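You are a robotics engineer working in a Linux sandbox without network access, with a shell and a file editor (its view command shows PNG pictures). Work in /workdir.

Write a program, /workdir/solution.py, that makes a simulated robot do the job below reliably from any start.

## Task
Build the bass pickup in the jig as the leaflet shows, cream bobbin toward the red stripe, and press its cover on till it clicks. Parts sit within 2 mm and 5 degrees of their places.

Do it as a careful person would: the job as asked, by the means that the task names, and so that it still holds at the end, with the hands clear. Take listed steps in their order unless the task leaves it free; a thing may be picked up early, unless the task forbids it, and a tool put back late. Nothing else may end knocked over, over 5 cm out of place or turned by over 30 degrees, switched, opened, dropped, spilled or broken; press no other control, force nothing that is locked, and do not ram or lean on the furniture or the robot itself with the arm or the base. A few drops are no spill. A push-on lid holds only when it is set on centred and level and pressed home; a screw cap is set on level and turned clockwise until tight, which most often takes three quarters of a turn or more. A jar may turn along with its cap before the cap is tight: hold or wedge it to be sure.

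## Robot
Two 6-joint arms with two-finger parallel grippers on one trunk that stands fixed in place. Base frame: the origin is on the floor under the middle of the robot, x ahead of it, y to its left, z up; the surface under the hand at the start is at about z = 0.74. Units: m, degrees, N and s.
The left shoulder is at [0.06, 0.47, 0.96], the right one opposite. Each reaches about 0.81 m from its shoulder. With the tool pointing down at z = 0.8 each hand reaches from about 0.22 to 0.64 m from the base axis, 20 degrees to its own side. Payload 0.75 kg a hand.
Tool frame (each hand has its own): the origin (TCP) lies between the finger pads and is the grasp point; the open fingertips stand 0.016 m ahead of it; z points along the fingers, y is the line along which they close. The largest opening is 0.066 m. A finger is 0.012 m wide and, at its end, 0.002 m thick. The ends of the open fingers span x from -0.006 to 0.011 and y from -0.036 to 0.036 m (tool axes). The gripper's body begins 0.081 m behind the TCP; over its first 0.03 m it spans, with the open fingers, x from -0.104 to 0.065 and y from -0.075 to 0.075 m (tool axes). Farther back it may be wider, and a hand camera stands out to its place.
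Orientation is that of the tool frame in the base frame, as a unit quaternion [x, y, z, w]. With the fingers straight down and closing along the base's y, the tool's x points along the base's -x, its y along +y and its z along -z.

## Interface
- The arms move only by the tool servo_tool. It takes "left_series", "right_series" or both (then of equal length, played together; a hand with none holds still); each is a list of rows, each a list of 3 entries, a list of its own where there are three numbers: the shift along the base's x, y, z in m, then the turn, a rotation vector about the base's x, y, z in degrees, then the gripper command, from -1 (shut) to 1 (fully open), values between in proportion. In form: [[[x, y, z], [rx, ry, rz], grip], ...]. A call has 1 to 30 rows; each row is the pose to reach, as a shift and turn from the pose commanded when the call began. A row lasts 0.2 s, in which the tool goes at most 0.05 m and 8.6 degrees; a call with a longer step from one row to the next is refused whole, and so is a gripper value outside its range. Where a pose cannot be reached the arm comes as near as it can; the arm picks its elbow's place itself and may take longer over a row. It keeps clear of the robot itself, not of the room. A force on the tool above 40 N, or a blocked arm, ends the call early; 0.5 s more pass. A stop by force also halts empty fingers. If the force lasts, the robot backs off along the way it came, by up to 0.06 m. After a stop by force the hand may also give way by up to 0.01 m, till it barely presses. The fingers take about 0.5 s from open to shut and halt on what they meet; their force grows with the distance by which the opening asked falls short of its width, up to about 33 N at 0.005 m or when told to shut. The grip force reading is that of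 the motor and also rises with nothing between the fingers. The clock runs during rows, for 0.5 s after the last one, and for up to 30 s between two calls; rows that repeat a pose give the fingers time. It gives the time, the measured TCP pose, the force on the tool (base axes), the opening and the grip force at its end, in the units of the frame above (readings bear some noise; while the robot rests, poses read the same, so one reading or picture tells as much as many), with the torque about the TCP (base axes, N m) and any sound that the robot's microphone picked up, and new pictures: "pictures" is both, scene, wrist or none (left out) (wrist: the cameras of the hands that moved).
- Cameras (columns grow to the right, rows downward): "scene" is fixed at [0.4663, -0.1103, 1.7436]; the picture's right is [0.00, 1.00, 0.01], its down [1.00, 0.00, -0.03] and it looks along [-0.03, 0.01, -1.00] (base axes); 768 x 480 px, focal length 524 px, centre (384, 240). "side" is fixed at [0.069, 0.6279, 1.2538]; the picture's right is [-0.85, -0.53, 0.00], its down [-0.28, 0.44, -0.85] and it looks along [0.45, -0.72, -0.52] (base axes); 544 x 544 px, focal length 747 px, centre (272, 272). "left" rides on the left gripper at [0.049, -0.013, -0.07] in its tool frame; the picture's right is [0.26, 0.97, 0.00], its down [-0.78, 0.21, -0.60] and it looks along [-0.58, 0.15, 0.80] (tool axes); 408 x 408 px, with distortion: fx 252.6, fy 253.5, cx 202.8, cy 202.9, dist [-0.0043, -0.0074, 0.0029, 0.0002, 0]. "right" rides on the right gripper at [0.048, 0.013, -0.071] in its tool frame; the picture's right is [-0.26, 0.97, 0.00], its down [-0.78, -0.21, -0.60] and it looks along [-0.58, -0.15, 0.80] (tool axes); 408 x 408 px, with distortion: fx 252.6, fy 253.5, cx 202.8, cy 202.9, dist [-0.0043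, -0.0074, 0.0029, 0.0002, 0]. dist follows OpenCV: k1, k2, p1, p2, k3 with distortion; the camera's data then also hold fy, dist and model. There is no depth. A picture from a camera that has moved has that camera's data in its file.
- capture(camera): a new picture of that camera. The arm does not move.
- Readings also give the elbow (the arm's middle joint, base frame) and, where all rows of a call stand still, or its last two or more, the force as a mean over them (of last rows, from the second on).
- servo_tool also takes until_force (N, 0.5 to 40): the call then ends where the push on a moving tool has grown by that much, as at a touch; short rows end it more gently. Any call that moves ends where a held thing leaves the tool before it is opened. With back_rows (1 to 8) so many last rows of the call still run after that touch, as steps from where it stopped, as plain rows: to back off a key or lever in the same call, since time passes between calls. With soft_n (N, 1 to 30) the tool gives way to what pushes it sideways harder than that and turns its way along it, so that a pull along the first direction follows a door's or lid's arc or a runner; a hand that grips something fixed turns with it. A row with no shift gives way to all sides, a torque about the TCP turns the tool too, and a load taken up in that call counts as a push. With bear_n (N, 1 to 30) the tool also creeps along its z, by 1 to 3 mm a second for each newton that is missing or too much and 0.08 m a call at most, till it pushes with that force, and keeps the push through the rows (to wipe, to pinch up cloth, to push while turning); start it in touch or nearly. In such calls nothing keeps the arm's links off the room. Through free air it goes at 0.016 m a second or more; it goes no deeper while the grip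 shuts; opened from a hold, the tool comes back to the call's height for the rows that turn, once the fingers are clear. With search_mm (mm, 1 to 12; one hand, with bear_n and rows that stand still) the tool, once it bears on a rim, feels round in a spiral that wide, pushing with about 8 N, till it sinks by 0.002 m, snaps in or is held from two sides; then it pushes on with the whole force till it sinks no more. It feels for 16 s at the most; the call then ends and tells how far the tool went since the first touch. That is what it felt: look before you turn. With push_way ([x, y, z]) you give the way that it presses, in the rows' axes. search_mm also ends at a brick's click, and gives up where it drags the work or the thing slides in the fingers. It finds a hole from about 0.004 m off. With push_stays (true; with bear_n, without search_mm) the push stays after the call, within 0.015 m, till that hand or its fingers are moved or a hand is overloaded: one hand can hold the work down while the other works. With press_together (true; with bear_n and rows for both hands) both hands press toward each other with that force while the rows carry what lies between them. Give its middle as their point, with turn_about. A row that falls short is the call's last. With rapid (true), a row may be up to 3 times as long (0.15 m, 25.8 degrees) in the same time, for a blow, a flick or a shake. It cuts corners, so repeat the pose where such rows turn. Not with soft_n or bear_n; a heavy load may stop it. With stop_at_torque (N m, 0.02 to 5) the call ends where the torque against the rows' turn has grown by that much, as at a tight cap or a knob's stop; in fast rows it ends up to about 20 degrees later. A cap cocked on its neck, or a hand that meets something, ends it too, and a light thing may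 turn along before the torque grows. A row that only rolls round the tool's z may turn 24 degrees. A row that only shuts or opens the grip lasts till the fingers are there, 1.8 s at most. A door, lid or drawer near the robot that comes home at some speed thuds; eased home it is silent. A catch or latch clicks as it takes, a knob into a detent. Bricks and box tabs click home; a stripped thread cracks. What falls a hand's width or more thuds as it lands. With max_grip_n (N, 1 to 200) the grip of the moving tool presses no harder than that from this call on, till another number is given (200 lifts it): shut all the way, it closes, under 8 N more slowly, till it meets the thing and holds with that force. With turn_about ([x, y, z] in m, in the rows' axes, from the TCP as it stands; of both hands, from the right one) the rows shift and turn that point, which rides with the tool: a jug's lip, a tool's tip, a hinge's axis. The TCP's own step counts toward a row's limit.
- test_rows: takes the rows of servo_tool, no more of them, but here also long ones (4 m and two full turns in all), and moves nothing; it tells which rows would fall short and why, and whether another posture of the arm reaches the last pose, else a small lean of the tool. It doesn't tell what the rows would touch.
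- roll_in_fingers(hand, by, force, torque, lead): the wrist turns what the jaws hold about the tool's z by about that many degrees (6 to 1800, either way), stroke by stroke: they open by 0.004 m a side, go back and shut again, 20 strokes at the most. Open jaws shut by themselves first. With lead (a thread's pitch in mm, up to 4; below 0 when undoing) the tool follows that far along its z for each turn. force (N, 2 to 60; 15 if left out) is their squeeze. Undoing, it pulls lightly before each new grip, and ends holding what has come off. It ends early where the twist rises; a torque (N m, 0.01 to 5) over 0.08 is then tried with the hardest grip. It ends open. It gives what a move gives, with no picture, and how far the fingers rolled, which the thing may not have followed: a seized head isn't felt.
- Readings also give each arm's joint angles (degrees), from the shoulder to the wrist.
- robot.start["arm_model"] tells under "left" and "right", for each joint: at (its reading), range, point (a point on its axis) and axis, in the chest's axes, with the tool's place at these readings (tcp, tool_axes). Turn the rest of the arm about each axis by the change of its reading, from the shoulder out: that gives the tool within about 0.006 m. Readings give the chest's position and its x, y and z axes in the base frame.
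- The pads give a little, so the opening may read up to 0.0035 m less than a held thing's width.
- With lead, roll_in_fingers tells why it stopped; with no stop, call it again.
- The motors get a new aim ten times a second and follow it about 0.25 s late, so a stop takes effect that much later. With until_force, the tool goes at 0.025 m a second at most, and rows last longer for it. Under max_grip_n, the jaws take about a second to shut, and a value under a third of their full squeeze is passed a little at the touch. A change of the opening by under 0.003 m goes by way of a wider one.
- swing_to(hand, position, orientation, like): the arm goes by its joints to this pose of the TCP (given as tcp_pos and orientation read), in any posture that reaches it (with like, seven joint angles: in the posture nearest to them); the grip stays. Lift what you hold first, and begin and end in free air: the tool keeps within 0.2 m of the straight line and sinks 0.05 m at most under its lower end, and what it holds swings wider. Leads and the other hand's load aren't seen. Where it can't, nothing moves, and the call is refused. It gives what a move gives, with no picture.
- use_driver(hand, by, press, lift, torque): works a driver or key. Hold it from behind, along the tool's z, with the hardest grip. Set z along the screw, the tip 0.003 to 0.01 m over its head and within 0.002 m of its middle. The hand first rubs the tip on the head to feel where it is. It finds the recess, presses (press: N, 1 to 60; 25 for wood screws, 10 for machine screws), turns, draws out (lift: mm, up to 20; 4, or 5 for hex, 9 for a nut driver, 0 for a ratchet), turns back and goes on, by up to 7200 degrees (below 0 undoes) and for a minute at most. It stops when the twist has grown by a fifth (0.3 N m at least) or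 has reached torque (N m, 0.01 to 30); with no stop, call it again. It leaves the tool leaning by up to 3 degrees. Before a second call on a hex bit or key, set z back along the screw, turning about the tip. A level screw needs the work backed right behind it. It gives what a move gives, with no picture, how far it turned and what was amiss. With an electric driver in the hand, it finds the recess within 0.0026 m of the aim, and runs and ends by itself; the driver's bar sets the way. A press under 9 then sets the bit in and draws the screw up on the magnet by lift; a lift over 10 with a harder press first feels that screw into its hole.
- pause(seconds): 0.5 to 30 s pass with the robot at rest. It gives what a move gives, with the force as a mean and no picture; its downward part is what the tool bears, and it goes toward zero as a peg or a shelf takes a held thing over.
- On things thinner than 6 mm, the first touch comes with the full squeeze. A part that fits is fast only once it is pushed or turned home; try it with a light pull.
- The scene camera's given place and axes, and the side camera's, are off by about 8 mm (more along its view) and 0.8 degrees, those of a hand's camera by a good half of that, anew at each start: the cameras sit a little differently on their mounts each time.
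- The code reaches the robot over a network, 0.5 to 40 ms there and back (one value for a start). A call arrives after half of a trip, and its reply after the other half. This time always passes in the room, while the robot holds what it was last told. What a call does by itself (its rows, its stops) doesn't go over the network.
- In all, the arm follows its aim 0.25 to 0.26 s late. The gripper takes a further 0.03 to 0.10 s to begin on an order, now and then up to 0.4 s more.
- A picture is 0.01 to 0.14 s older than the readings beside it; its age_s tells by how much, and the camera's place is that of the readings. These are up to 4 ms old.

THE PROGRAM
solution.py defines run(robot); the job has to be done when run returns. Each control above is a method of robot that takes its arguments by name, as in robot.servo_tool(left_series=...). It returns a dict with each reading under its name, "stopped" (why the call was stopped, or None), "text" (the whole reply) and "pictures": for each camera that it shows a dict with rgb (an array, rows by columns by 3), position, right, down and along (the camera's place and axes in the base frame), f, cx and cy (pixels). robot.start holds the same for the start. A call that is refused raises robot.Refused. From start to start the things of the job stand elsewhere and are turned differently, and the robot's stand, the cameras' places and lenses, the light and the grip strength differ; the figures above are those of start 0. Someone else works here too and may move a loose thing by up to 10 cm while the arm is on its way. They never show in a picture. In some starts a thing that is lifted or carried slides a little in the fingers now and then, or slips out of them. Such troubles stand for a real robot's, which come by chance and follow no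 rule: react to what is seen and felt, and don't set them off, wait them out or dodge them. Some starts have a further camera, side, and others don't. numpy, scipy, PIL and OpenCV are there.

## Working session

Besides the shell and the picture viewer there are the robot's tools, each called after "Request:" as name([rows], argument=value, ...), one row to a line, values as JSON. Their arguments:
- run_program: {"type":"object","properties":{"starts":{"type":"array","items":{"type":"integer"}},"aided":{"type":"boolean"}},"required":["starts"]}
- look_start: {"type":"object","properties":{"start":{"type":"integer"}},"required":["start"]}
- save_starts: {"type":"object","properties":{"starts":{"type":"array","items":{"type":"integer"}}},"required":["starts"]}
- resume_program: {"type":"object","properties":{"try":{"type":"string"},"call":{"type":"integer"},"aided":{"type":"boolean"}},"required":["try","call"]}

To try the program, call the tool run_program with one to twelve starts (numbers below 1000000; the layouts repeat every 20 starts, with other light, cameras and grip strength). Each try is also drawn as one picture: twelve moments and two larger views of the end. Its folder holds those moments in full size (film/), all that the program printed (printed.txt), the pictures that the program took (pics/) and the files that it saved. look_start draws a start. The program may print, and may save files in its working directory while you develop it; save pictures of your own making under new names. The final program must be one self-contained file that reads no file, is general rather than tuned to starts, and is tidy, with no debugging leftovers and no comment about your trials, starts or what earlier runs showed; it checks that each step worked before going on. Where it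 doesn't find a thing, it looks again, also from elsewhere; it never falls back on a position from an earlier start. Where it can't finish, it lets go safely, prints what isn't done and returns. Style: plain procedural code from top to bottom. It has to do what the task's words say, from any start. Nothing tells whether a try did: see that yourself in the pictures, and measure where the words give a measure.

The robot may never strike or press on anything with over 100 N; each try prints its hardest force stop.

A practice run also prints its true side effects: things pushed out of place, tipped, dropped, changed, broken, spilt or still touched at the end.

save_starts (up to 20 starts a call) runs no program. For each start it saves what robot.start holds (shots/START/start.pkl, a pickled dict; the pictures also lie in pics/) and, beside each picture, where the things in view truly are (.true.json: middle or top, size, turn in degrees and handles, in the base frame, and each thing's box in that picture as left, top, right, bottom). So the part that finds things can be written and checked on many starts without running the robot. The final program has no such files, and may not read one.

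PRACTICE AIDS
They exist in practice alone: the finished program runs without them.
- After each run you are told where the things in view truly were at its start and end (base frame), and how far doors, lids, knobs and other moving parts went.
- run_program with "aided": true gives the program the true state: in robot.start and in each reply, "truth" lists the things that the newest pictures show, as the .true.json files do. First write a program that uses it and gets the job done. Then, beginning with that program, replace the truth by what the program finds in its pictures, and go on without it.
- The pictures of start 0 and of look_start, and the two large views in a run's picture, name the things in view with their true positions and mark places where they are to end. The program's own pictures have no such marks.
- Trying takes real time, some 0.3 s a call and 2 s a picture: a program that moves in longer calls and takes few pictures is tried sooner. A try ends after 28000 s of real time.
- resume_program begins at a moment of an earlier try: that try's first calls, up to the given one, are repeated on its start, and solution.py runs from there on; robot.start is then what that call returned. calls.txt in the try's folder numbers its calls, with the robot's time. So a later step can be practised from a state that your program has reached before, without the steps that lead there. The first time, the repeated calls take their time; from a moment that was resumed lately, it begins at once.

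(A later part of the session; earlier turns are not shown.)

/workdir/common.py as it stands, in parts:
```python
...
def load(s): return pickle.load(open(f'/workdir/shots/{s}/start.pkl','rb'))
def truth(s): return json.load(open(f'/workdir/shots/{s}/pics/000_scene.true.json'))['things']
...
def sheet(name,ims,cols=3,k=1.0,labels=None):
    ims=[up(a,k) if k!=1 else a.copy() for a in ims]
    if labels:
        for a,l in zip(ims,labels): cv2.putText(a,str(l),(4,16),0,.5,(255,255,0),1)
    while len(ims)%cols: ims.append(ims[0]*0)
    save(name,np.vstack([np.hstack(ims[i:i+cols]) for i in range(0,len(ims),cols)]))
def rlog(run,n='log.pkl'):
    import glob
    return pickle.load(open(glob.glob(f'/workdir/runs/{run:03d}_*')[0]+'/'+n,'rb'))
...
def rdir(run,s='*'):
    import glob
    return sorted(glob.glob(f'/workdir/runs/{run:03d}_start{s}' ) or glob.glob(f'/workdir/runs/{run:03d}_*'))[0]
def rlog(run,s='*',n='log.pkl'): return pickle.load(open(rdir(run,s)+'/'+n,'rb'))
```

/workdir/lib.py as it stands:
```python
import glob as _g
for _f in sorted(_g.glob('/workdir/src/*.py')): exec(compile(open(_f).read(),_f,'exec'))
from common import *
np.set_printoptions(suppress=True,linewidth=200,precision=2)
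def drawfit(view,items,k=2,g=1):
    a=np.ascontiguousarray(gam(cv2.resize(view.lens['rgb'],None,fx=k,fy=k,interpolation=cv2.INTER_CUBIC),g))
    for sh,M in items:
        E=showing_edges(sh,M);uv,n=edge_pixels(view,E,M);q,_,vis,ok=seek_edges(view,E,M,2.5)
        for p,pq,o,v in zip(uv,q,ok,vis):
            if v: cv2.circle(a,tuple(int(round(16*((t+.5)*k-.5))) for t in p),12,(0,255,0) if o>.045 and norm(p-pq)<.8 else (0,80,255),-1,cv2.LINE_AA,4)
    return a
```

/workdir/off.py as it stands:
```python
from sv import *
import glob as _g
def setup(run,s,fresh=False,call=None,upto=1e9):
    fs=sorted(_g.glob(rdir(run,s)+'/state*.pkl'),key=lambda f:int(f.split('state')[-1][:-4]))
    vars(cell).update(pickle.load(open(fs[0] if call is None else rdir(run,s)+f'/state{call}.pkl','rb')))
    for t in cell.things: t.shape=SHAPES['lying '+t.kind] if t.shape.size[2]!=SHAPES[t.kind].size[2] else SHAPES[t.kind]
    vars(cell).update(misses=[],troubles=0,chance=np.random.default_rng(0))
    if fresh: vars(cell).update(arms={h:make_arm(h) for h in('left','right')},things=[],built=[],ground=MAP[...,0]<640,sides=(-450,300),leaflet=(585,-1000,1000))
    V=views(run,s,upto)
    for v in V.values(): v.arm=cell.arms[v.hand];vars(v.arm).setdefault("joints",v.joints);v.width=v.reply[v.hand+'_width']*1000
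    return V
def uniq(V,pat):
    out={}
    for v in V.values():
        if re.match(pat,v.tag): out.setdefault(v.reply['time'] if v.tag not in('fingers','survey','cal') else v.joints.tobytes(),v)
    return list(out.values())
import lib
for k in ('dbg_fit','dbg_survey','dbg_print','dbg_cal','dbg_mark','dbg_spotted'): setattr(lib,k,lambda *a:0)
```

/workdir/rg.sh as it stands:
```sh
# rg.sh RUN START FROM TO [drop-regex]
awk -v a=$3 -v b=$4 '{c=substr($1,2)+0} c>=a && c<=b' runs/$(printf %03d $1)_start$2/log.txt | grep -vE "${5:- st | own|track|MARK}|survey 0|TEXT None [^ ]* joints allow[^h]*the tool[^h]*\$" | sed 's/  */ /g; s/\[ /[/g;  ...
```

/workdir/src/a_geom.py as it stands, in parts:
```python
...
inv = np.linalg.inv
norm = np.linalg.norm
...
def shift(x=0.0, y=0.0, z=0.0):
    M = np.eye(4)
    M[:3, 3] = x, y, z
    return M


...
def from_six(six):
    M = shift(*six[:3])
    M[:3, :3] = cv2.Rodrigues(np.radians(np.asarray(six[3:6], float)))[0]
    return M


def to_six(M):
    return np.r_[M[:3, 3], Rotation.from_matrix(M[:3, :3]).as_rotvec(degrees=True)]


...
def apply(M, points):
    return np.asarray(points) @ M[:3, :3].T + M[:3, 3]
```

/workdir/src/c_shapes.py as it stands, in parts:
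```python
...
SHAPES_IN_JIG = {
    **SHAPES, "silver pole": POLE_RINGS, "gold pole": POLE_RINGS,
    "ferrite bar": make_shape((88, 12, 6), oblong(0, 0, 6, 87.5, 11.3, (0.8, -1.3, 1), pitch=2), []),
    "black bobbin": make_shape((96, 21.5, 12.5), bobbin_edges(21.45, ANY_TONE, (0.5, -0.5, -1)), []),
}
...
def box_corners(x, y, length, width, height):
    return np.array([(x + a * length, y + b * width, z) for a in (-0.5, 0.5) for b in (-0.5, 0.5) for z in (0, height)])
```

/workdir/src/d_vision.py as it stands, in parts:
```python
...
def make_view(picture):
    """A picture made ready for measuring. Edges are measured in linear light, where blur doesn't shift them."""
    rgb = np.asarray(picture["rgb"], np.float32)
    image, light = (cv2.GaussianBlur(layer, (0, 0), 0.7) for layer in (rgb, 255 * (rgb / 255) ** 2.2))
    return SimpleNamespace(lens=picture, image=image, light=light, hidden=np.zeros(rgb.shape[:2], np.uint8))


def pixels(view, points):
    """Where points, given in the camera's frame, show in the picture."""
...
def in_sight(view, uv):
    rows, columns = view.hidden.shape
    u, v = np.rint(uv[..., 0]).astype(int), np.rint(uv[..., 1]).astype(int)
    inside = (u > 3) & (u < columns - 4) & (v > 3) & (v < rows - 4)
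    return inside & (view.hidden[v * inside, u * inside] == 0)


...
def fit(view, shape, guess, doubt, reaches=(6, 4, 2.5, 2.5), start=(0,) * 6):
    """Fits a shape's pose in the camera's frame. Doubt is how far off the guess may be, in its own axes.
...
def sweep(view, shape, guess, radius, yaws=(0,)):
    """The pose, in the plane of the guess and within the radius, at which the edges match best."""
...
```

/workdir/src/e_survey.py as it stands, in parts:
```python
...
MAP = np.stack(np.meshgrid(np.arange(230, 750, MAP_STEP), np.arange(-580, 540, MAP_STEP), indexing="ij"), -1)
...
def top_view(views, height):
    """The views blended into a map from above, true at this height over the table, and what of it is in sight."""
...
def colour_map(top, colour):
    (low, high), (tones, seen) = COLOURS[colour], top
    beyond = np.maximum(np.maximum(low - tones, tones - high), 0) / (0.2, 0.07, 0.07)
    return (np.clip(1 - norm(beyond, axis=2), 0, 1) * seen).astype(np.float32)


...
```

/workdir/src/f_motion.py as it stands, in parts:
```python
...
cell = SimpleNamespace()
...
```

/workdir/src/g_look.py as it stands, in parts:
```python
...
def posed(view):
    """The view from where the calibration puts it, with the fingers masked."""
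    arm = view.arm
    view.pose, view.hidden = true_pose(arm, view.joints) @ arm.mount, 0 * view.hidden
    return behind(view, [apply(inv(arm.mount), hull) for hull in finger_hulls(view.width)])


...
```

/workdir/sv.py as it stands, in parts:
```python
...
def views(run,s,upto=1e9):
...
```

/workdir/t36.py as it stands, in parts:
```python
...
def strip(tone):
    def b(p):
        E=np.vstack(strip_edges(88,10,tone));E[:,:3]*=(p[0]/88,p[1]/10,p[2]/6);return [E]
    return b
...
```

```bash
cd /workdir && cat > t57.py <<'E'
from off import *
import sys
for s,c,calls in ((49,327,(340,345)),(49,384,(398,403)),(50,326,(337,342))):
    st=pickle.load(open(rdir(30,s)+f'/state{c}.pkl','rb'))
    print(s,[(t.kind[:4],t.state[:2],tuple(to_six(t.pose)[[0,1,2,5]].round().astype(int).tolist())) for t in st['things'] if t.state!='built'])
    L=open(rdir(30,s)+'/calls.txt').read().split('\n')
    for l in L[calls[0]:calls[1]]: print('   ',l[:260])
E
python t57.py
```

```text
49 [('jig', 'fi', (477, 56, 740, 90)), ('hold', 'fi', (367, 267, 740, 90)), ('cove', 'lo', (559, -270, 740, 4)), ('rack', 'lo', (378, -185, 740, 151)), ('crea', 'lo', (534, 423, 740, 89)), ('silv', 'lo', (464, 217, 740, 0)), ('silv', 'lo', (301, 164, 740, 0)), ('silv', 'lo', (380, 24, 740, 0)), ('silv', 'lo', (353, 84, 740, 0)), ('silv', 'lo', (347, 59, 740, 0)), ('gold', 'lo', (468, 271, 740, 0)), ('gold', 'lo', (657, 291, 740, 0)), ('gold', 'lo', (303, 49, 740, 0)), ('gold', 'lo', (305, 237, 740, 0)), ('gold', 'lo', (290, 272, 740, 0))]
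    341 469.9 s pause
    342 469.9 s capture
    343 472.2 s servo_tool
    344 472.9 s servo_tool
    345 473.9 s servo_tool
49 [('jig', 'fi', (477, 56, 740, 90)), ('hold', 'fi', (367, 267, 740, 90)), ('cove', 'lo', (559, -270, 740, 4)), ('rack', 'lo', (378, -185, 740, 151)), ('silv', 'lo', (464, 217, 740, 0)), ('silv', 'lo', (301, 164, 740, 0)), ('silv', 'lo', (380, 24, 740, 0)), ('silv', 'lo', (353, 84, 740, 0)), ('silv', 'lo', (347, 59, 740, 0)), ('gold', 'lo', (468, 271, 740, 0)), ('gold', 'lo', (657, 291, 740, 0)), ('gold', 'lo', (303, 49, 740, 0)), ('gold', 'lo', (305, 237, 740, 0)), ('gold', 'lo', (290, 272, 740, 0)), ('crea', 'lo', (495, 422, 740, 83))]
    399 546.6 s pause
    400 546.7 s capture
    401 548.1 s servo_tool
    402 548.8 s servo_tool
    403 549.8 s servo_tool
50 [('jig', 'fi', (481, -36, 741, 90)), ('hold', 'fi', (370, 173, 740, 90)), ('cove', 'lo', (338, -113, 740, 145)), ('rack', 'lo', (454, -274, 740, 14)), ('crea', 'lo', (587, 277, 740, 137)), ('silv', 'lo', (490, 220, 740, 0)), ('silv', 'lo', (455, 213, 740, 0)), ('silv', 'lo', (394, 278, 740, 0)), ('silv', 'lo', (408, 38, 740, 0)), ('silv', 'lo', (296, 74, 740, 0)), ('gold', 'lo', (531, 90, 740, 0)), ('gold', 'lo', (320, 276, 740, 0)), ('gold', 'lo', (391, -14, 740, 0)), ('gold', 'lo', (430, 109, 740, 0)), ('gold', 'lo', (349, 315, 740, 0))]
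    338 479.8 s pause
    339 479.8 s capture
    340 482.5 s servo_tool
    341 483.2 s servo_tool
    342 484.1 s servo_tool
```

View /workdir/runs/030_start49/film.png

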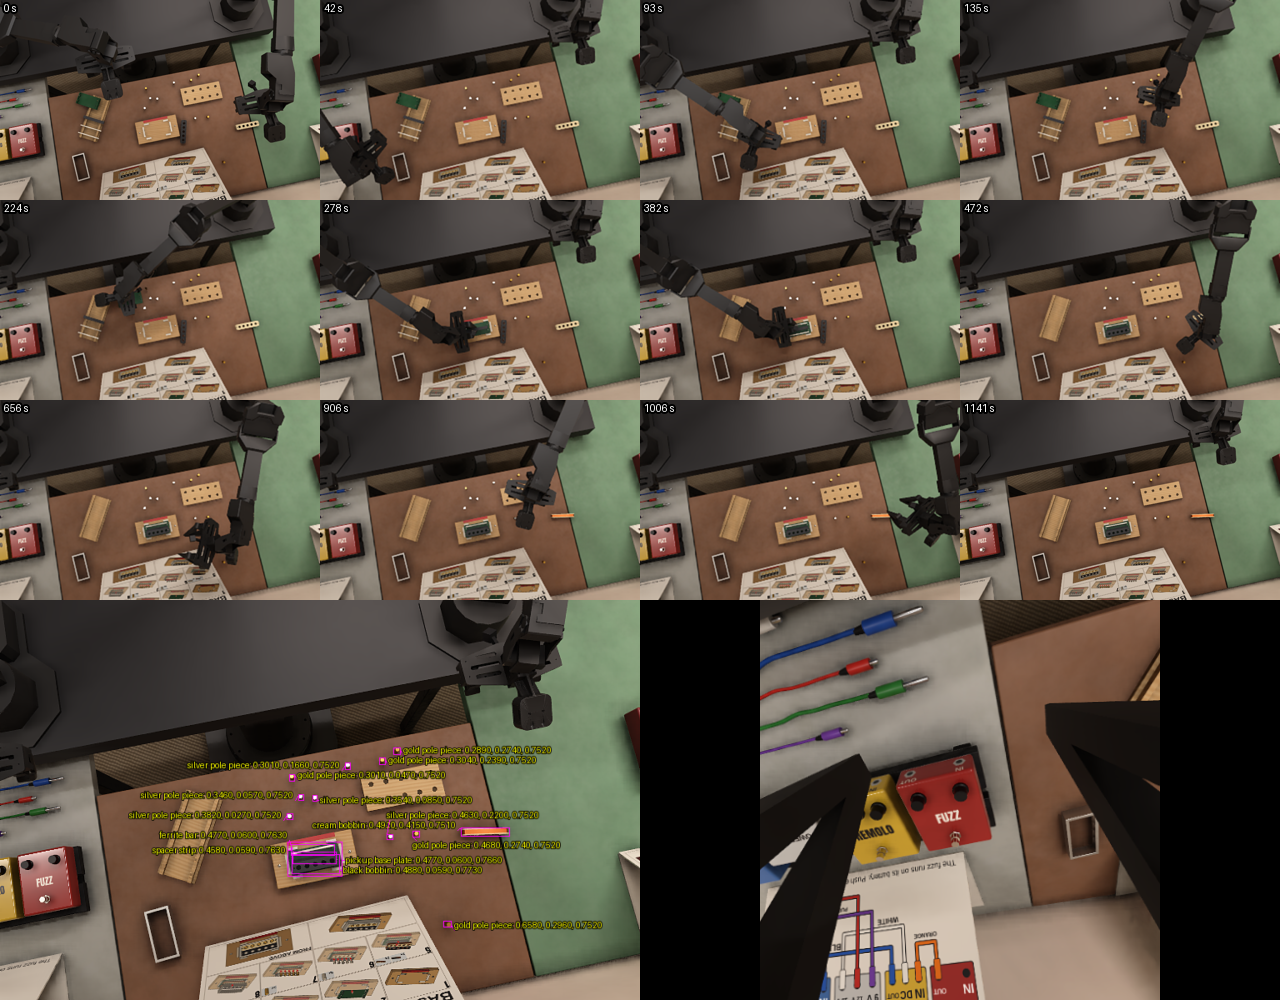

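```bash
cd /workdir && W=260 ./rg.sh 30 54 863 945 " own|survey|spotted" | cut -c1-230 | head -40; cat > t57.py <<'E'
from off import *
for s,c in ((54,863),(58,None)):
    fs=sorted(int(f.split('state')[-1][:-4]) for f in __import__('glob').glob(rdir(30,s)+'/state*.pkl'))
    c=c or fs[6]
    st=pickle.load(open(rdir(30,s)+f'/state{c}.pkl','rb'))
    print(s,c,st['leaflet'],st['sides'],st['front'],[(t.kind[:4],t.state[:2],tuple(to_six(t.pose)[[0,1,2,5]].round().astype(int).tolist())) for t in st['things'] if t.state!='built'])
E
python t57.py
```

```text
863 #236 track 258/342 [0.13 -0.02 -0.16 -0.16 -0.05 -0.06]
863 #237 seated gold pole 28/48 [0.14 -0.43 0 0 0 -0.]
863 result 0.44762669976443414 0.003315948280011897 False
863 MARK gold pole
863 plan gold pole 2.1 left [-5. 9. 28. -28. 16. 117.] [459. -14. 760. 0 0 -31.] True
867 TEXT stopped in row 4 (left hand): the force on the tool passed its limit at 40 N (the readings are from after the stop); the commanded pose is now the measured one ['stops so far: 1, the hardest at 40 N', 'stopped in row 4 (l
867 TROUBLE the left arm stopped in row 4 (left hand): the force on the tool passed its limit at 40 N (the readings are from after the stop)
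867 MARK gold pole
867 plan gold pole 2.1 left [-5. 9. 28. -28. 16. 117.] [459. -14. 760. 0 0 -31.] True
868 TEXT None ['stops so far: 1, the hardest at 40 N']
869 TEXT stopped in row 8 (left hand): the force on the tool passed its limit at 43 N (the readings are from after the stop); the commanded pose is now the measured one ['stops so far: 2, the hardest at 43 N', 'stopped in row 8 (l
869 TROUBLE the left arm stopped in row 8 (left hand): the force on the tool passed its limit at 43 N (the readings are from after the stop)
869 MARK gold pole
869 plan gold pole 2.7 left [-9. 5. 28. -35. 9. 146.] [459. -14. 760. 0 0 -61.] True
870 TEXT None ['stops so far: 2, the hardest at 43 N']
871 TEXT stopped in row 8 (left hand): the force on the tool passed its limit at 51 N (the readings are from after the stop); the commanded pose is now the measured one ['stops so far: 3, the hardest at 51 N', 'stopped in row 8 (l
871 TROUBLE the left arm stopped in row 8 (left hand): the force on the tool passed its limit at 51 N (the readings are from after the stop)
872 TEXT None ['stops so far: 3, the hardest at 51 N']
873 TEXT None ['stops so far: 3, the hardest at 51 N']
874 TEXT None ['stops so far: 3, the hardest at 51 N']
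875 TEXT None ['stops so far: 3, the hardest at 51 N']
876 TEXT None ['stops so far: 3, the hardest at 51 N']
877 TEXT None ['stops so far: 3, the hardest at 51 N']
879 TEXT None ['stops so far: 3, the hardest at 51 N']
880 TEXT None ['stops so far: 3, the hardest at 51 N']
882 TEXT None ['stops so far: 3, the hardest at 51 N']
883 TEXT None ['stops so far: 3, the hardest at 51 N']
885 TEXT None ['stops so far: 3, the hardest at 51 N']
886 TEXT None ['stops so far: 3, the hardest at 51 N']
888 TEXT None ['stops so far: 3, the hardest at 51 N']
889 TEXT None ['stops so far: 3, the hardest at 51 N']
891 TEXT None ['stops so far: 3, the hardest at 51 N']
892 TEXT None ['stops so far: 3, the hardest at 51 N']
894 TEXT None ['stops so far: 3, the hardest at 51 N']
895 TEXT None ['stops so far: 3, the hardest at 51 N']
896 TEXT None ['stops so far: 3, the hardest at 51 N']
897 TEXT None ['stops so far: 3, the hardest at 51 N']
899 TEXT None ['stops so far: 3, the hardest at 51 N']
900 TEXT None ['stops so far: 3, the hardest at 51 N']
902 TEXT None ['stops so far: 3, the hardest at 51 N']
54 863 (np.float64(587.0), np.float64(-112.0), np.float64(170.0)) [-470.  344.] 252.0 [('jig', 'fi', (470, -47, 740, 89)), ('hold', 'fi', (362, 165, 740, 89)), ('cove', 'lo', (578, -351, 740, 25)), ('rack', 'lo', (371, -279, 740, 25)), ('gold', 'lo', (668, 230, 740, 0))]
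58 362 (np.float64(577.0), np.float64(-220.0), np.float64(212.0)) [-462.  348.] 262.0 [('jig', 'fi', (478, -40, 740, 90)), ('hold', 'fi', (368, 170, 740, 90)), ('cove', 'lo', (497, -340, 740, 165)), ('rack', 'lo', (443, -211, 740, 7)), ('silv', 'lo', (456, 241, 740, 0)), ('silv', 'lo', (413, 85, 740, 0)), ('silv', 'lo', (396, 30, 740, 0)), ('silv', 'lo', (529, -44, 740, 0)), ('silv', 'lo', (300, 89, 740, 0)), ('gold', 'lo', (500, 93, 740, 0)), ('gold', 'lo', (375, -97, 740, 0)), ('gold', 'lo', (444, 125, 740, 0)), ('gold', 'lo', (435, 168, 740, 0)), ('gold', 'lo', (286, 188, 740, 0))]
```

```bash
cd /workdir && ls runs/030_start54/film | head -20; rm -f v/a.png; python -c "
from common import *
A=[np.array(Image.open(f'shots/{s}/pics/000_scene.png').convert('RGB')) for s in (14,18)]
sheet('a',[a[80:440,80:700] for a in A],1,1.7)"
```

```text
00_0s.png
01_41s.png
02_107s.png
03_208s.png
04_291s.png
05_405s.png
06_556s.png
07_765s.png
08_996s.png
09_1240s.png
10_1464s.png
11_1706s.png
```

View /workdir/v/a.png

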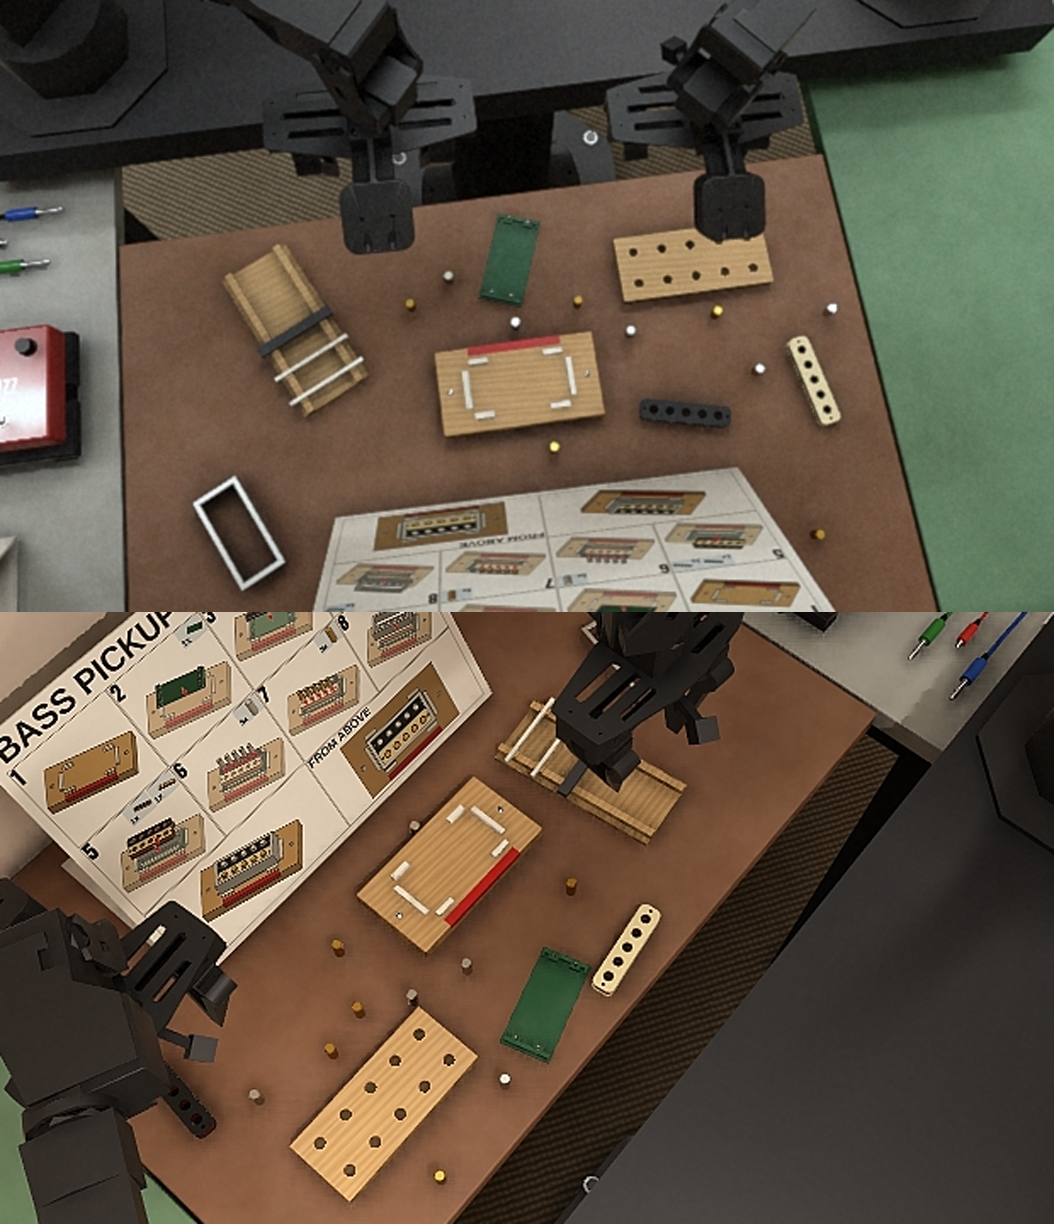

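```bash
cd /workdir && cat > t57.py <<'E'
from off import *
import glob
for d in sorted(glob.glob('runs/02[3-9]_*')+glob.glob('runs/030*')):
    fs=sorted(int(f.split('state')[-1][:-4]) for f in glob.glob(d+'/state*.pkl'))
    if not fs: continue
    st=pickle.load(open(d+f'/state{fs[0]}.pkl','rb'))
    j=[t for t in st['things'] if t.kind=='jig']
    print(d[5:],np.array(st['leaflet']),st['leaflet'][2]-st['leaflet'][1],st['sides'],st.get('front'),j and to_six(j[0].pose)[[0,1,5]].round())
print([t['name'] for t in truth(14)])
E
python t57.py; W=150 ./rg.sh 30 55 121 347 " st | own|survey|track|MARK|slide"; rm -f v/a.png; python sv.py 30 55 'seated ferr' 4 1.2
```

```text
023_start1 [ 599. -254.  174.] 428.0 [-462.  348.] None [478. -41.  90.]
023_start11 [ 597. -260.  168.] 428.0 [-466.  346.] None [484. -43.  90.]
023_start13 [ 601. -300.  128.] 428.0 [-510.  302.] None [478. -87.  90.]
023_start3 [ 601. -298.  128.] 426.0 [-508.  302.] None [478. -86.  90.]
024_start1 [ 599. -254.  174.] 428.0 [-462.  348.] None [478. -41.  90.]
024_start11 [ 597. -260.  168.] 428.0 [-466.  346.] None [485. -43.  90.]
024_start13 [ 601. -300.  128.] 428.0 [-508.  302.] None [478. -87.  90.]
024_start3 [ 601. -298.  128.] 426.0 [-508.  302.] None [478. -86.  90.]
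025_start3 [ 601. -298.  128.] 426.0 [-508.  302.] None [478. -86.  90.]
026_start3 [ 601. -298.  128.] 426.0 [-508.  302.] None [478. -86.  90.]
027_start0 [ 655. -300.  128.] 428.0 [-514.  296.] None [535. -93.  90.]
027_start15 [ 599. -232.  200.] 432.0 [-414.  396.] None [472.   9.  90.]
027_start17 [ 605. -432.    2.] 434.0 [-562.  248.] None [ 484. -141.   90.]
027_start2 [ 597. -246.  182.] 428.0 [-460.  352.] None [476. -36.  90.]
027_start7 [ 631. -358.   46.] 404.0 [-548.  242.] None [ 513. -122.   92.]
027_start8 [ 609. -302.  124.] 426.0 [-512.  300.] None [486. -89.  90.]
121 plan ferrite bar 3.9 right [-8. 0 16. -28. 0 178.] [473. 9. 760. 0 0 90.] True
125 #100 locate ferrite bar 85/96 [2.23 -0.85 0.26 0 0.01 -0.54]
136 gripped 10.6 23.2 [-0.98 0.47 -0.58 -0.34 0.39 0.1]
139 #101 fresh ferrite bar 61/68 [-0.4 0.09 0.03 0.34 0 -0.13]
142 #102 hold ferrite bar 48/72 [0 0.15 0 0. 2.51 0.]
147 #104 hold ferrite bar 51/72 [0. -0.02 0 0. -0.48 -0.]
171 peck 6 0.5 0.2 [-0.33 -0.27 -0.67 -0.17 -0.23 -0.05]
177 #107 seated ferrite bar 94/96 [0.69 -0.08 5.09 0 -1.61 -0.42]
177 result 0.8203436311751436 6.323901927854172 False
177 TROUBLE the ferrite bar doesn't sit right
178 plan ferrite bar 3.6 left [8. 0 16. 0 18. 0.] [474. 9. 761. 0 0. 90.] True
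182 #108 locate ferrite bar 90/96 [0.23 0.26 -5.09 -0.26 1.67 0.33]
189 gripped 10.6 22.6 [-0.7 -0.26 1.1 -0.18 0.18 -0.09]
192 #109 fresh ferrite bar 31/57 [0.06 0.17 0.01 0 0 0.92]
195 #110 hold ferrite bar 38/59 [0.01 0.34 0 0 -0.98 -0.]
199 #112 hold ferrite bar 50/59 [0.01 0.02 0 0 -0.4 -0.]
208 peck 6 1.2 -0.2 [-0.54 -0.03 -1.06 -0.03 -0.03 -0.04]
214 #115 seated ferrite bar 96/96 [1.03 -0.95 3.06 0 -1.77 -0.7]
214 result 1.8407535449739072 4.414225418340049 False
214 TROUBLE the ferrite bar doesn't sit right
215 plan ferrite bar 3.9 left [8. 0 16. 0 18. 0.] [474. 9. 760. 0 0. 90.] True
218 #116 locate ferrite bar 91/96 [-0.85 0.54 -3.03 -0.11 1.71 0.12]
226 gripped 10.6 23.2 [-0.48 -0.42 0.13 -0.2 0.06 0.33]
229 #117 fresh ferrite bar 31/58 [-0.15 0.47 0.01 0 0 0.47]
232 #118 hold ferrite bar 44/59 [0. 0.29 0 0 -0.32 -0.]
240 #120 hold ferrite bar 44/59 [0. 0.02 0 0 0.46 -0.]
246 peck 6 0.5 -0.1 [-0.76 0.15 -0.45 0.22 -0.32 -0.29]
252 #123 seated ferrite bar 96/96 [1.26 -0.74 3.26 0 -1.61 -0.72]
252 result 1.8455900945645083 4.495860006053388 False
252 TROUBLE the ferrite bar doesn't sit right
293 plan ferrite bar 4.1 left [8. 0 16. 0 18. 0.] [474. 9. 759. 0 0. 90.] True
297 #136 locate ferrite bar 96/96 [0.3 1.12 -3.53 -0.84 -3.97 -0.61]
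304 gripped 10.6 22.4 [0.15 0.31 -0.45 0.05 0.11 0.03]
307 #137 fresh ferrite bar 31/58 [-0.32 -0.21 0.01 -0.05 0 0.12]
310 #138 hold ferrite bar 48/57 [0.01 0.29 0 0 -0.32 -0.]
323 #140 hold ferrite bar 51/57 [0.01 0.06 0 0 0.21 -0.]
340 peck 6 0.5 -0.5 [-0.3 -0.29 -0.02 0.3 -0.04 -0.05]
346 #143 seated ferrite bar 96/96 [-0.2 -0.36 0.19 0 0.05 0.01]
346 result 0.4198871319480747 0.2349099748540698 False
347 plan spacer 4.4 right [10. 0 15. 0 24. 0.] [492. 9. 760. 0 0 -90.] TrueTraceback (most recent call last):
  File "/workdir/t57.py", line 8, in <module>
    print(d[5:],np.array(st['leaflet']),st['leaflet'][2]-st['leaflet'][1],st['sides'],st.get('front'),j and to_six(j[0].pose)[[0,1,5]].round())
                         ~~^^^^^^^^^^^
KeyError: 'leaflet'
```

View /workdir/v/a.png

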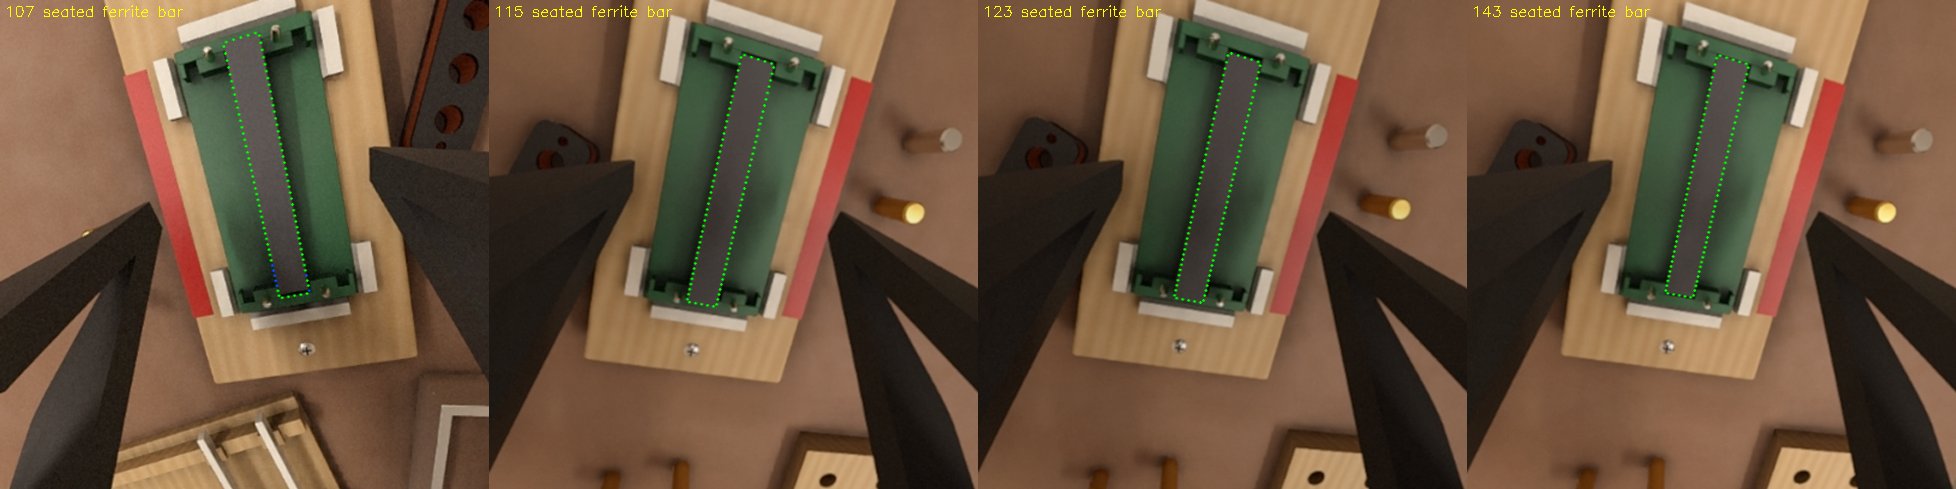

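```bash
cd /workdir && cat > t57.py <<'E'
from off import *
ims=[]
for s in (54,47,58,46):
    V=setup(30,s,upto=110)
    S=[posed(v) for v in uniq(V,'survey')][:24]
    top=top_view(S,0)
    a=np.dstack([colour_map(top,'paper'),colour_map(top,'table'),0*top[1]+0.4*~top[1]])*255
    t=top[0];g=t[...,0]+(t[...,1]-t[...,2])/3
    b=np.exp(np.dstack([g-t[...,1],g,g+t[...,2]]))*(130,95,80)
    ims.append(np.hstack([a[150:],np.clip(b[150:],0,255)]).astype(np.uint8));print(s,cell.leaflet)
sheet('a',ims,1,1.5)
E
rm -f v/a.png; python t57.py
```

```text
54 (np.float64(587.0), np.float64(-112.0), np.float64(170.0))
47 (np.float64(639.0), np.float64(-378.0), np.float64(42.0))
58 (np.float64(577.0), np.float64(-220.0), np.float64(212.0))
46 (np.float64(591.0), np.float64(-308.0), np.float64(116.0))
```

View /workdir/v/a.png

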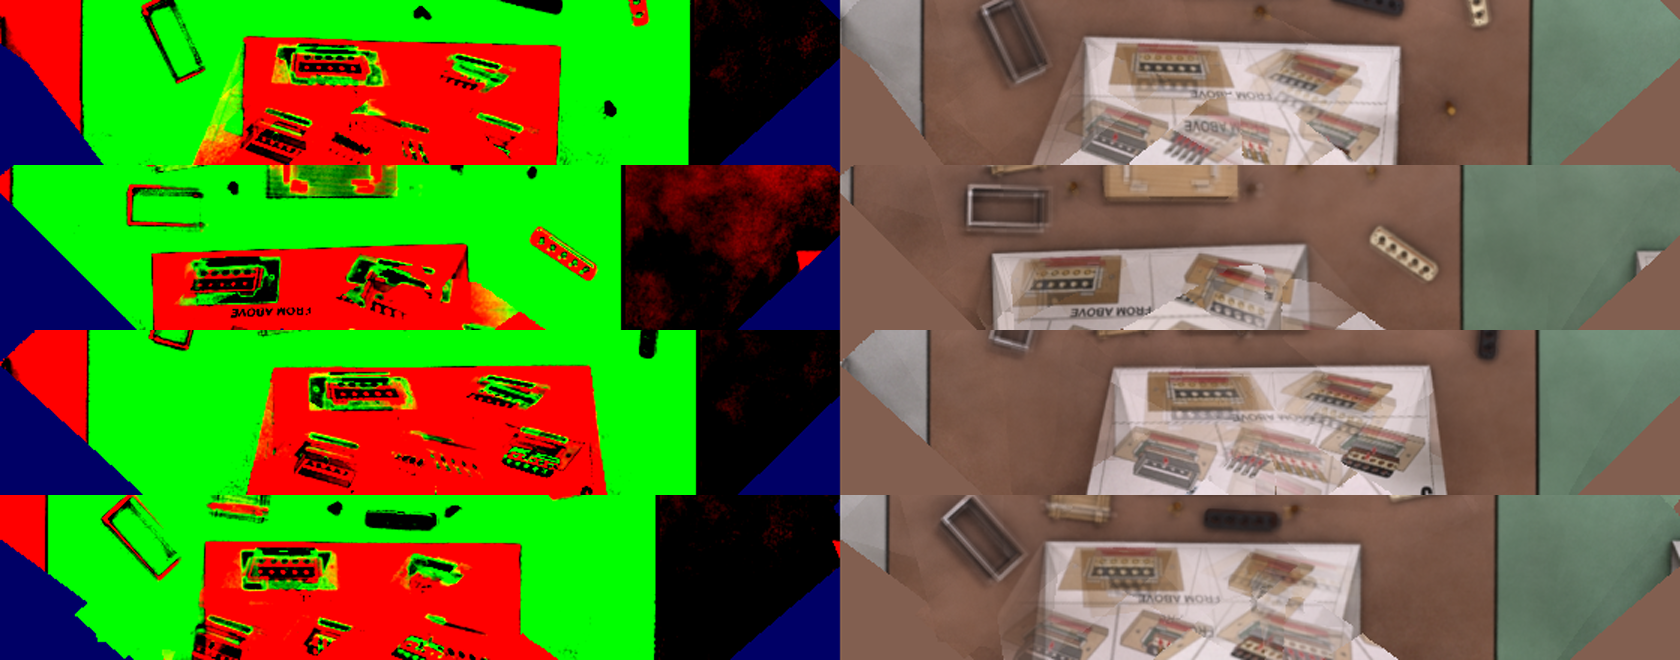

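```bash
cd /workdir && cat > t58.py <<'E'
from off import *
ims=[]
for s,p,n0,n1 in ((49,(492,412,750),152,176),(50,None,168,192),(45,(406,-144,750),146,170)):
    V=setup(30,s,upto=n1)
    S=[posed(v) for n,v in V.items() if n>=n0 and v.tag=='survey']
    top=top_view(S[:12],20);t=top[0]
    if p is None:
        sc=cv2.blur(np.clip(-t[...,2],0,1)*cell.ground,(5,5));i=np.unravel_index(sc.argmax(),sc.shape);p=(*MAP[i],750);print(p)
    p=np.array(p,float)
    i,j=int((p[0]-230)/2),int((p[1]+580)/2)
    print(t[i-6:i+7,j].T)
    g=t[...,0]+(t[...,1]-t[...,2])/3
    b=np.clip(np.exp(np.dstack([g-t[...,1],g,g+t[...,2]]))*(130,95,80),0,255).astype(np.uint8)
    ims.append(cv2.resize(b[i-40:i+40,j-40:j+40],(320,320)))
    C=[]
    for v in S:
        q=apply(inv(v.pose),p);uv=pixels(v,q)
        if in_sight(v,uv[None])[0] and (abs(uv-204)<170).all(): C.append((norm(q),cv2.resize(cv2.getRectSubPix(v.lens['rgb'],(130,130),tuple(map(float,uv))),(320,320),interpolation=cv2.INTER_CUBIC)))
    C=[c for d,c in sorted(C,key=lambda c:c[0])];ims+=(C[::2]+[ims[0]*0]*4)[:4]
sheet('a',ims,5)
E
rm -f v/a.png; python t58.py
```

```text
[[-0.16 -0.19 -0.07  0.54  0.54  0.24  0.17  0.17  0.37  0.6  -0.1  -0.75 -0.6 ]
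 [ 0.03  0.03  0.09  0.16  0.03 -0.2  -0.27 -0.26 -0.09  0.14  0.12 -0.03 -0.03]
 [ 0.02  0.02 -0.03  0.02 -0.09 -0.36 -0.44 -0.44 -0.2   0.   -0.05 -0.1  -0.01]]
(np.float64(392.0), np.float64(-14.0), 750)
[[ 0.02  0.01 -0.02 -0.03  0.29  0.6   0.63  0.51  0.08 -0.2  -0.14 -0.11 -0.1 ]
 [ 0.    0.01  0.    0.01  0.08  0.14  0.14  0.12  0.03 -0.03 -0.02 -0.02 -0.02]
 [ 0.03  0.02  0.   -0.14 -0.29 -0.31 -0.34 -0.33 -0.37 -0.19 -0.02  0.01  0.01]]
[[-0.12 -0.15 -0.04  0.43  0.58  0.46  0.42  0.42  0.5   0.57  0.1  -0.77 -1.03]
 [ 0.01  0.02  0.08  0.16  0.1  -0.01 -0.06 -0.06  0.03  0.15  0.16  0.01 -0.09]
 [ 0.04  0.03  0.02  0.04 -0.04 -0.19 -0.27 -0.26 -0.14 -0.    0.   -0.08 -0.04]]
```

View /workdir/v/a.png

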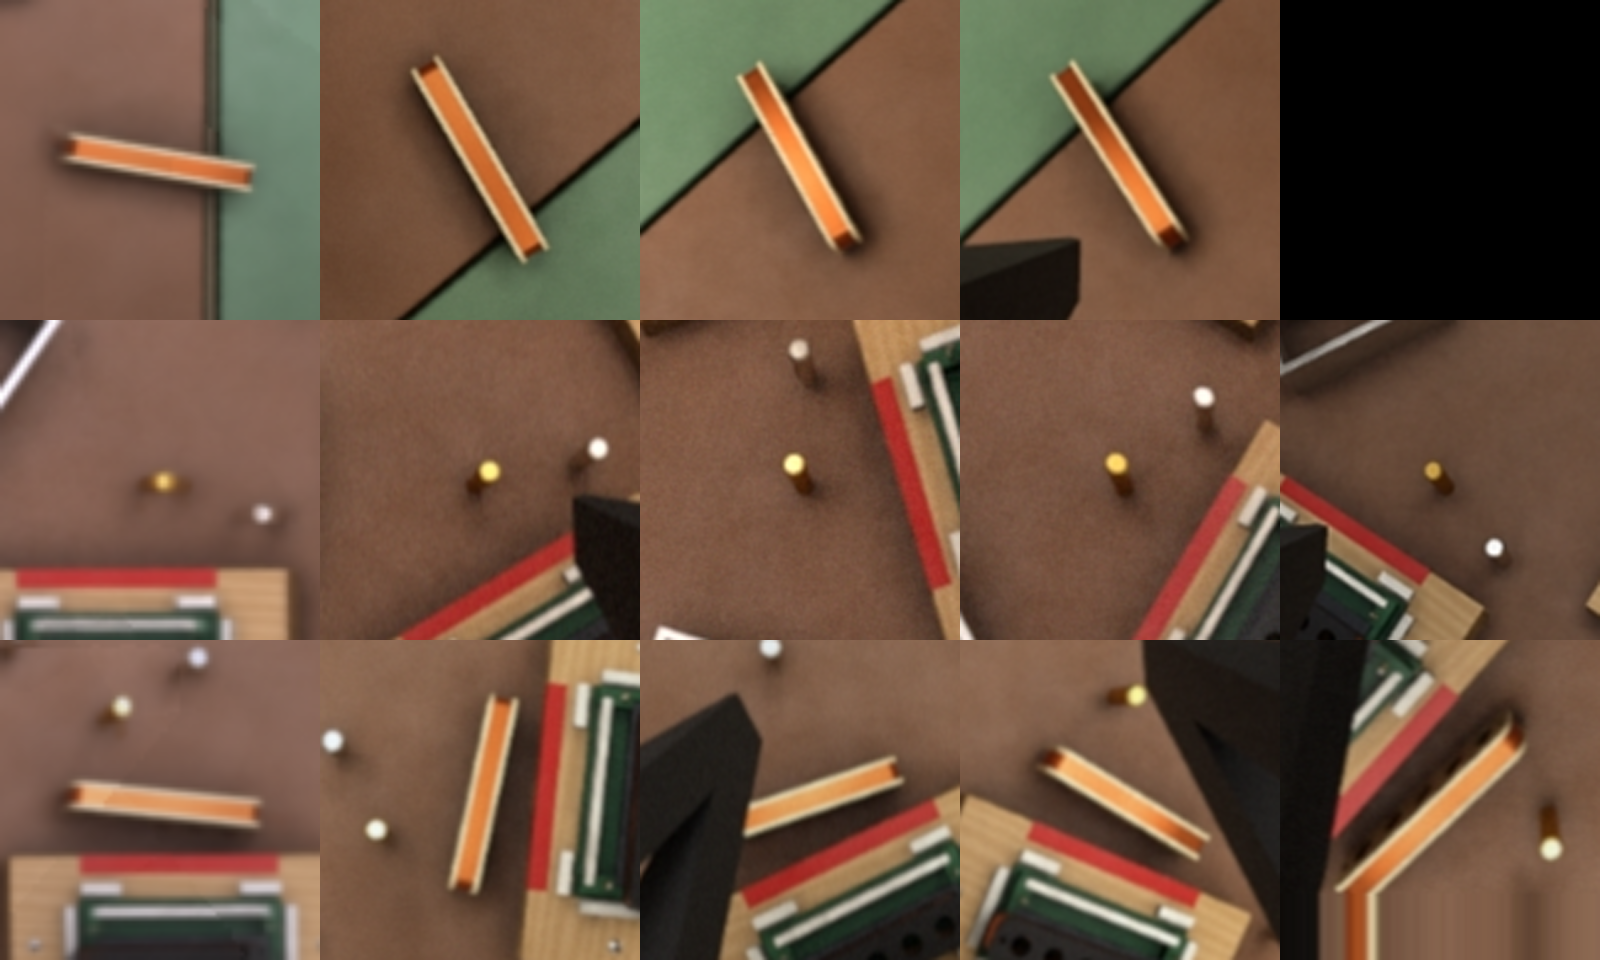

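```bash
cd /workdir && for d in runs/02[79]_* runs/030*; do awk '/ plan /{k=$4} k=="cream" && / (peck|result) /{printf "%s %.1f %.1f %.1f; ", $3,$4,$5,$6} END{print ""}' $d/log.txt; done | grep . ; cat > t59.py <<'E'
from off import *
import glob
for d in sorted(glob.glob('runs/030*'))+glob.glob('runs/027_start0')+glob.glob('runs/027_start7'):
    r,s=int(d[5:8]),d.split('start')[1];out=[]
    for n,tag,lens,pose,hid,items,tr in rlog(r,s,'views.pkl'):
        if not re.match('seated (fe|sp)',tag): continue
        v=make_view(lens);v.hidden=np.unpackbits(hid)[:v.hidden.size].reshape(v.hidden.shape)
        l=[l for l in open(d+'/log.txt') if f'#{n} seated' in l][0];off=np.array(l.split('[')[-1].strip(' ]\n').split(),float)
        guess=items[0][3]@inv(from_six(off));shape=SHAPES_IN_JIG[tag[7:]];C=box_corners(0,0,*shape.size);doubt=(2,2,2,.1,1.5,2)
        ms=[fit(v,shape,guess,doubt),fit(v,shape,sweep(v,shape,guess@shift(z=3),6,np.linspace(-6,6,7)),doubt),fit(v,shape,guess,(.5,.5,.3,.1,.2,.5),(2.5,2,2))]
        o=[apply(inv(guess)@m.pose,C)-C for m in ms]
        out.append(f'{n}{tag[7]} '+' '.join(f'{m.merit:.2f}({norm(q[:,:2],axis=1).max():.1f},{q[:,2].max():.1f})' for m,q in zip(ms,o)))
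    print(s,' | '.join(out))
E
python t59.py
```

```text
peck 7.2 4.2 6.9; peck 11.1 5.0 -0.7; result 0.7 0.4 0.0; 
peck 7.2 4.1 -0.4; result 0.9 0.4 0.0; 
peck 7.2 3.7 7.7; peck 11.5 4.7 -0.5; result 0.3 0.7 0.0; 
peck 7.2 5.0 -0.6; result 1.3 0.7 0.0; 
peck 7.2 4.3 -0.0; result 1.2 0.5 0.0; 
peck 7.2 5.4 -0.1; result 1.1 0.8 0.0; 
peck 7.2 5.1 -1.0; result 0.7 1.1 0.0; 
peck 7.2 4.0 -0.7; result 1.6 1.1 0.0; 
peck 7.2 6.0 0.3; 
peck 7.2 4.3 -0.3; result 0.2 1.0 0.0; 
peck 7.2 4.3 -0.7; result 1.4 1.1 0.0; 
peck 7.2 3.4 -0.3; result 0.6 1.1 0.0; 
peck 7.2 4.4 -0.0; result 1.0 0.3 0.0; 
peck 7.2 4.8 -0.8; result 0.6 0.5 0.0; 
peck 7.2 4.3 -0.9; result 1.2 1.3 0.0; 
peck 7.2 3.3 -0.0; result 0.5 0.8 0.0; 
40 129f 0.76(0.4,1.5) 0.77(0.5,1.6) 0.75(0.2,0.1) | 137s 0.97(0.3,0.4) 0.97(0.3,0.6) 0.97(0.3,0.2) | 145s 0.97(0.9,0.6) 0.97(1.0,0.9) 0.97(0.9,0.2)
44 117f 0.72(0.5,0.3) 0.72(0.5,0.3) 0.72(0.5,0.1) | 125s 0.97(0.3,0.7) 0.97(0.3,0.8) 0.97(0.2,0.2) | 133s 0.97(0.4,0.8) 0.97(0.5,1.0) 0.97(0.4,0.3)
45 113f 0.77(0.7,0.1) 0.77(0.7,0.1) 0.77(0.7,0.0) | 121s 0.96(0.7,0.3) 0.96(0.7,0.5) 0.96(0.7,0.1) | 129s 0.96(0.4,0.5) 0.96(0.4,0.6) 0.96(0.4,0.2)
46 120f 0.75(0.4,0.5) 0.76(0.5,0.6) 0.76(0.4,0.1) | 128s 0.96(0.4,0.4) 0.96(0.4,0.5) 0.96(0.4,0.2) | 136s 0.97(0.6,0.3) 0.97(0.7,0.5) 0.97(0.6,0.1)
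47 107f 0.78(0.4,0.7) 0.77(0.6,1.2) 0.77(0.4,0.1) | 115s 0.97(0.4,0.5) 0.97(0.4,0.8) 0.97(0.4,0.2) | 123s 0.97(0.2,0.6) 0.97(0.1,0.9) 0.97(0.2,0.3)
49 111f 0.78(0.5,0.2) 0.78(0.6,0.3) 0.78(0.5,0.1) | 119s 0.96(0.6,0.5) 0.96(0.6,1.0) 0.97(0.5,0.2) | 127s 0.96(0.9,0.7) 0.96(0.9,0.7) 0.97(0.9,0.3)
50 128f 0.76(0.6,0.4) 0.76(0.7,0.7) 0.76(0.6,0.2) | 136s 0.96(0.3,0.3) 0.96(0.4,0.6) 0.96(0.3,0.1) | 144s 0.96(0.8,0.5) 0.96(0.8,0.8) 0.96(0.8,0.2)
52 118f 0.67(0.7,2.0) 0.67(0.7,2.0) 0.67(0.4,0.0) | 126s 0.96(0.8,0.6) 0.96(0.8,0.8) 0.96(0.8,0.2) | 136s 0.96(0.8,1.3) 0.96(0.8,1.4) 0.91(0.8,0.2)
54 125f 0.75(0.7,0.8) 0.74(0.7,1.0) 0.74(0.5,0.1) | 133s 0.97(0.4,-0.1) 0.97(0.4,0.3) 0.97(0.3,-0.1) | 141s 0.97(0.5,0.4) 0.97(0.6,0.7) 0.97(0.5,0.2)
55 107f 0.70(1.2,2.4) 0.75(0.8,6.3) 0.69(0.9,0.1) | 115f 0.61(1.8,4.4) 0.61(1.9,4.4) 0.57(1.1,-0.0) | 123f 0.57(1.8,4.4) 0.57(1.9,4.4) 0.54(1.0,-0.0) | 143f 0.70(0.4,0.1) 0.70(0.4,0.2) 0.70(0.4,0.0) | 151s 0.97(0.9,0.1) 0.97(1.0,0.2) 0.97(0.9,0.0) | 159s 0.97(0.3,0.3) 0.97(0.3,0.5) 0.97(0.2,0.2)
56 112f 0.72(0.4,0.8) 0.72(0.5,1.0) 0.71(0.3,0.1) | 120s 0.97(0.2,0.3) 0.97(0.3,0.5) 0.97(0.2,0.1) | 128s 0.97(0.1,0.3) 0.97(0.1,0.6) 0.97(0.1,0.1)
58 124f 0.71(0.7,1.0) 0.71(0.7,1.0) 0.70(0.6,0.1) | 132s 0.97(0.3,0.3) 0.97(0.3,0.5) 0.97(0.3,0.1) | 140s 0.97(0.9,0.3) 0.97(0.9,0.6) 0.97(0.9,0.1)
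0 105f 0.68(0.9,2.0) 0.70(1.4,7.1) 0.69(0.5,0.1) | 113f 0.70(0.5,1.7) 0.71(0.5,1.8) 0.68(0.4,0.0) | 161f 0.67(0.9,1.5) 0.69(2.9,4.2) 0.66(0.4,0.1) | 200f 0.74(0.6,0.7) 0.74(0.6,0.9) 0.73(0.5,0.1) | 210s 0.97(0.6,-0.5) 0.91(2.0,3.3) 0.97(0.5,-0.2) | 218s 0.97(0.5,0.3) 0.97(0.5,0.4) 0.97(0.5,0.2)
7 90f 0.84(0.5,0.3) 0.84(0.6,0.4) 0.84(0.5,0.1) | 98s 0.97(0.6,0.0) 0.97(0.6,0.4) 0.97(0.5,0.0) | 108s 0.97(0.9,0.6) 0.97(0.9,0.9) 0.97(0.9,0.2)
```

```bash
cd /workdir && rm -f v/a.png; python - <<'E'
from sv import *
V=views(30,55,145)
ims=[]
for n in (107,108,115,143):
    v=V[n];M=v.items[0][1]
    for e in (44,-44):
        uv=pixels(v,apply(M,(e,0,6)));ims.append(gam(cv2.resize(cv2.getRectSubPix(v.lens['rgb'],(90,70),tuple(map(float,uv))),None,fx=5,fy=5,interpolation=cv2.INTER_CUBIC),.6))
sheet('a',ims[::2]+ims[1::2],4)
E
```

```text
(no output)
```

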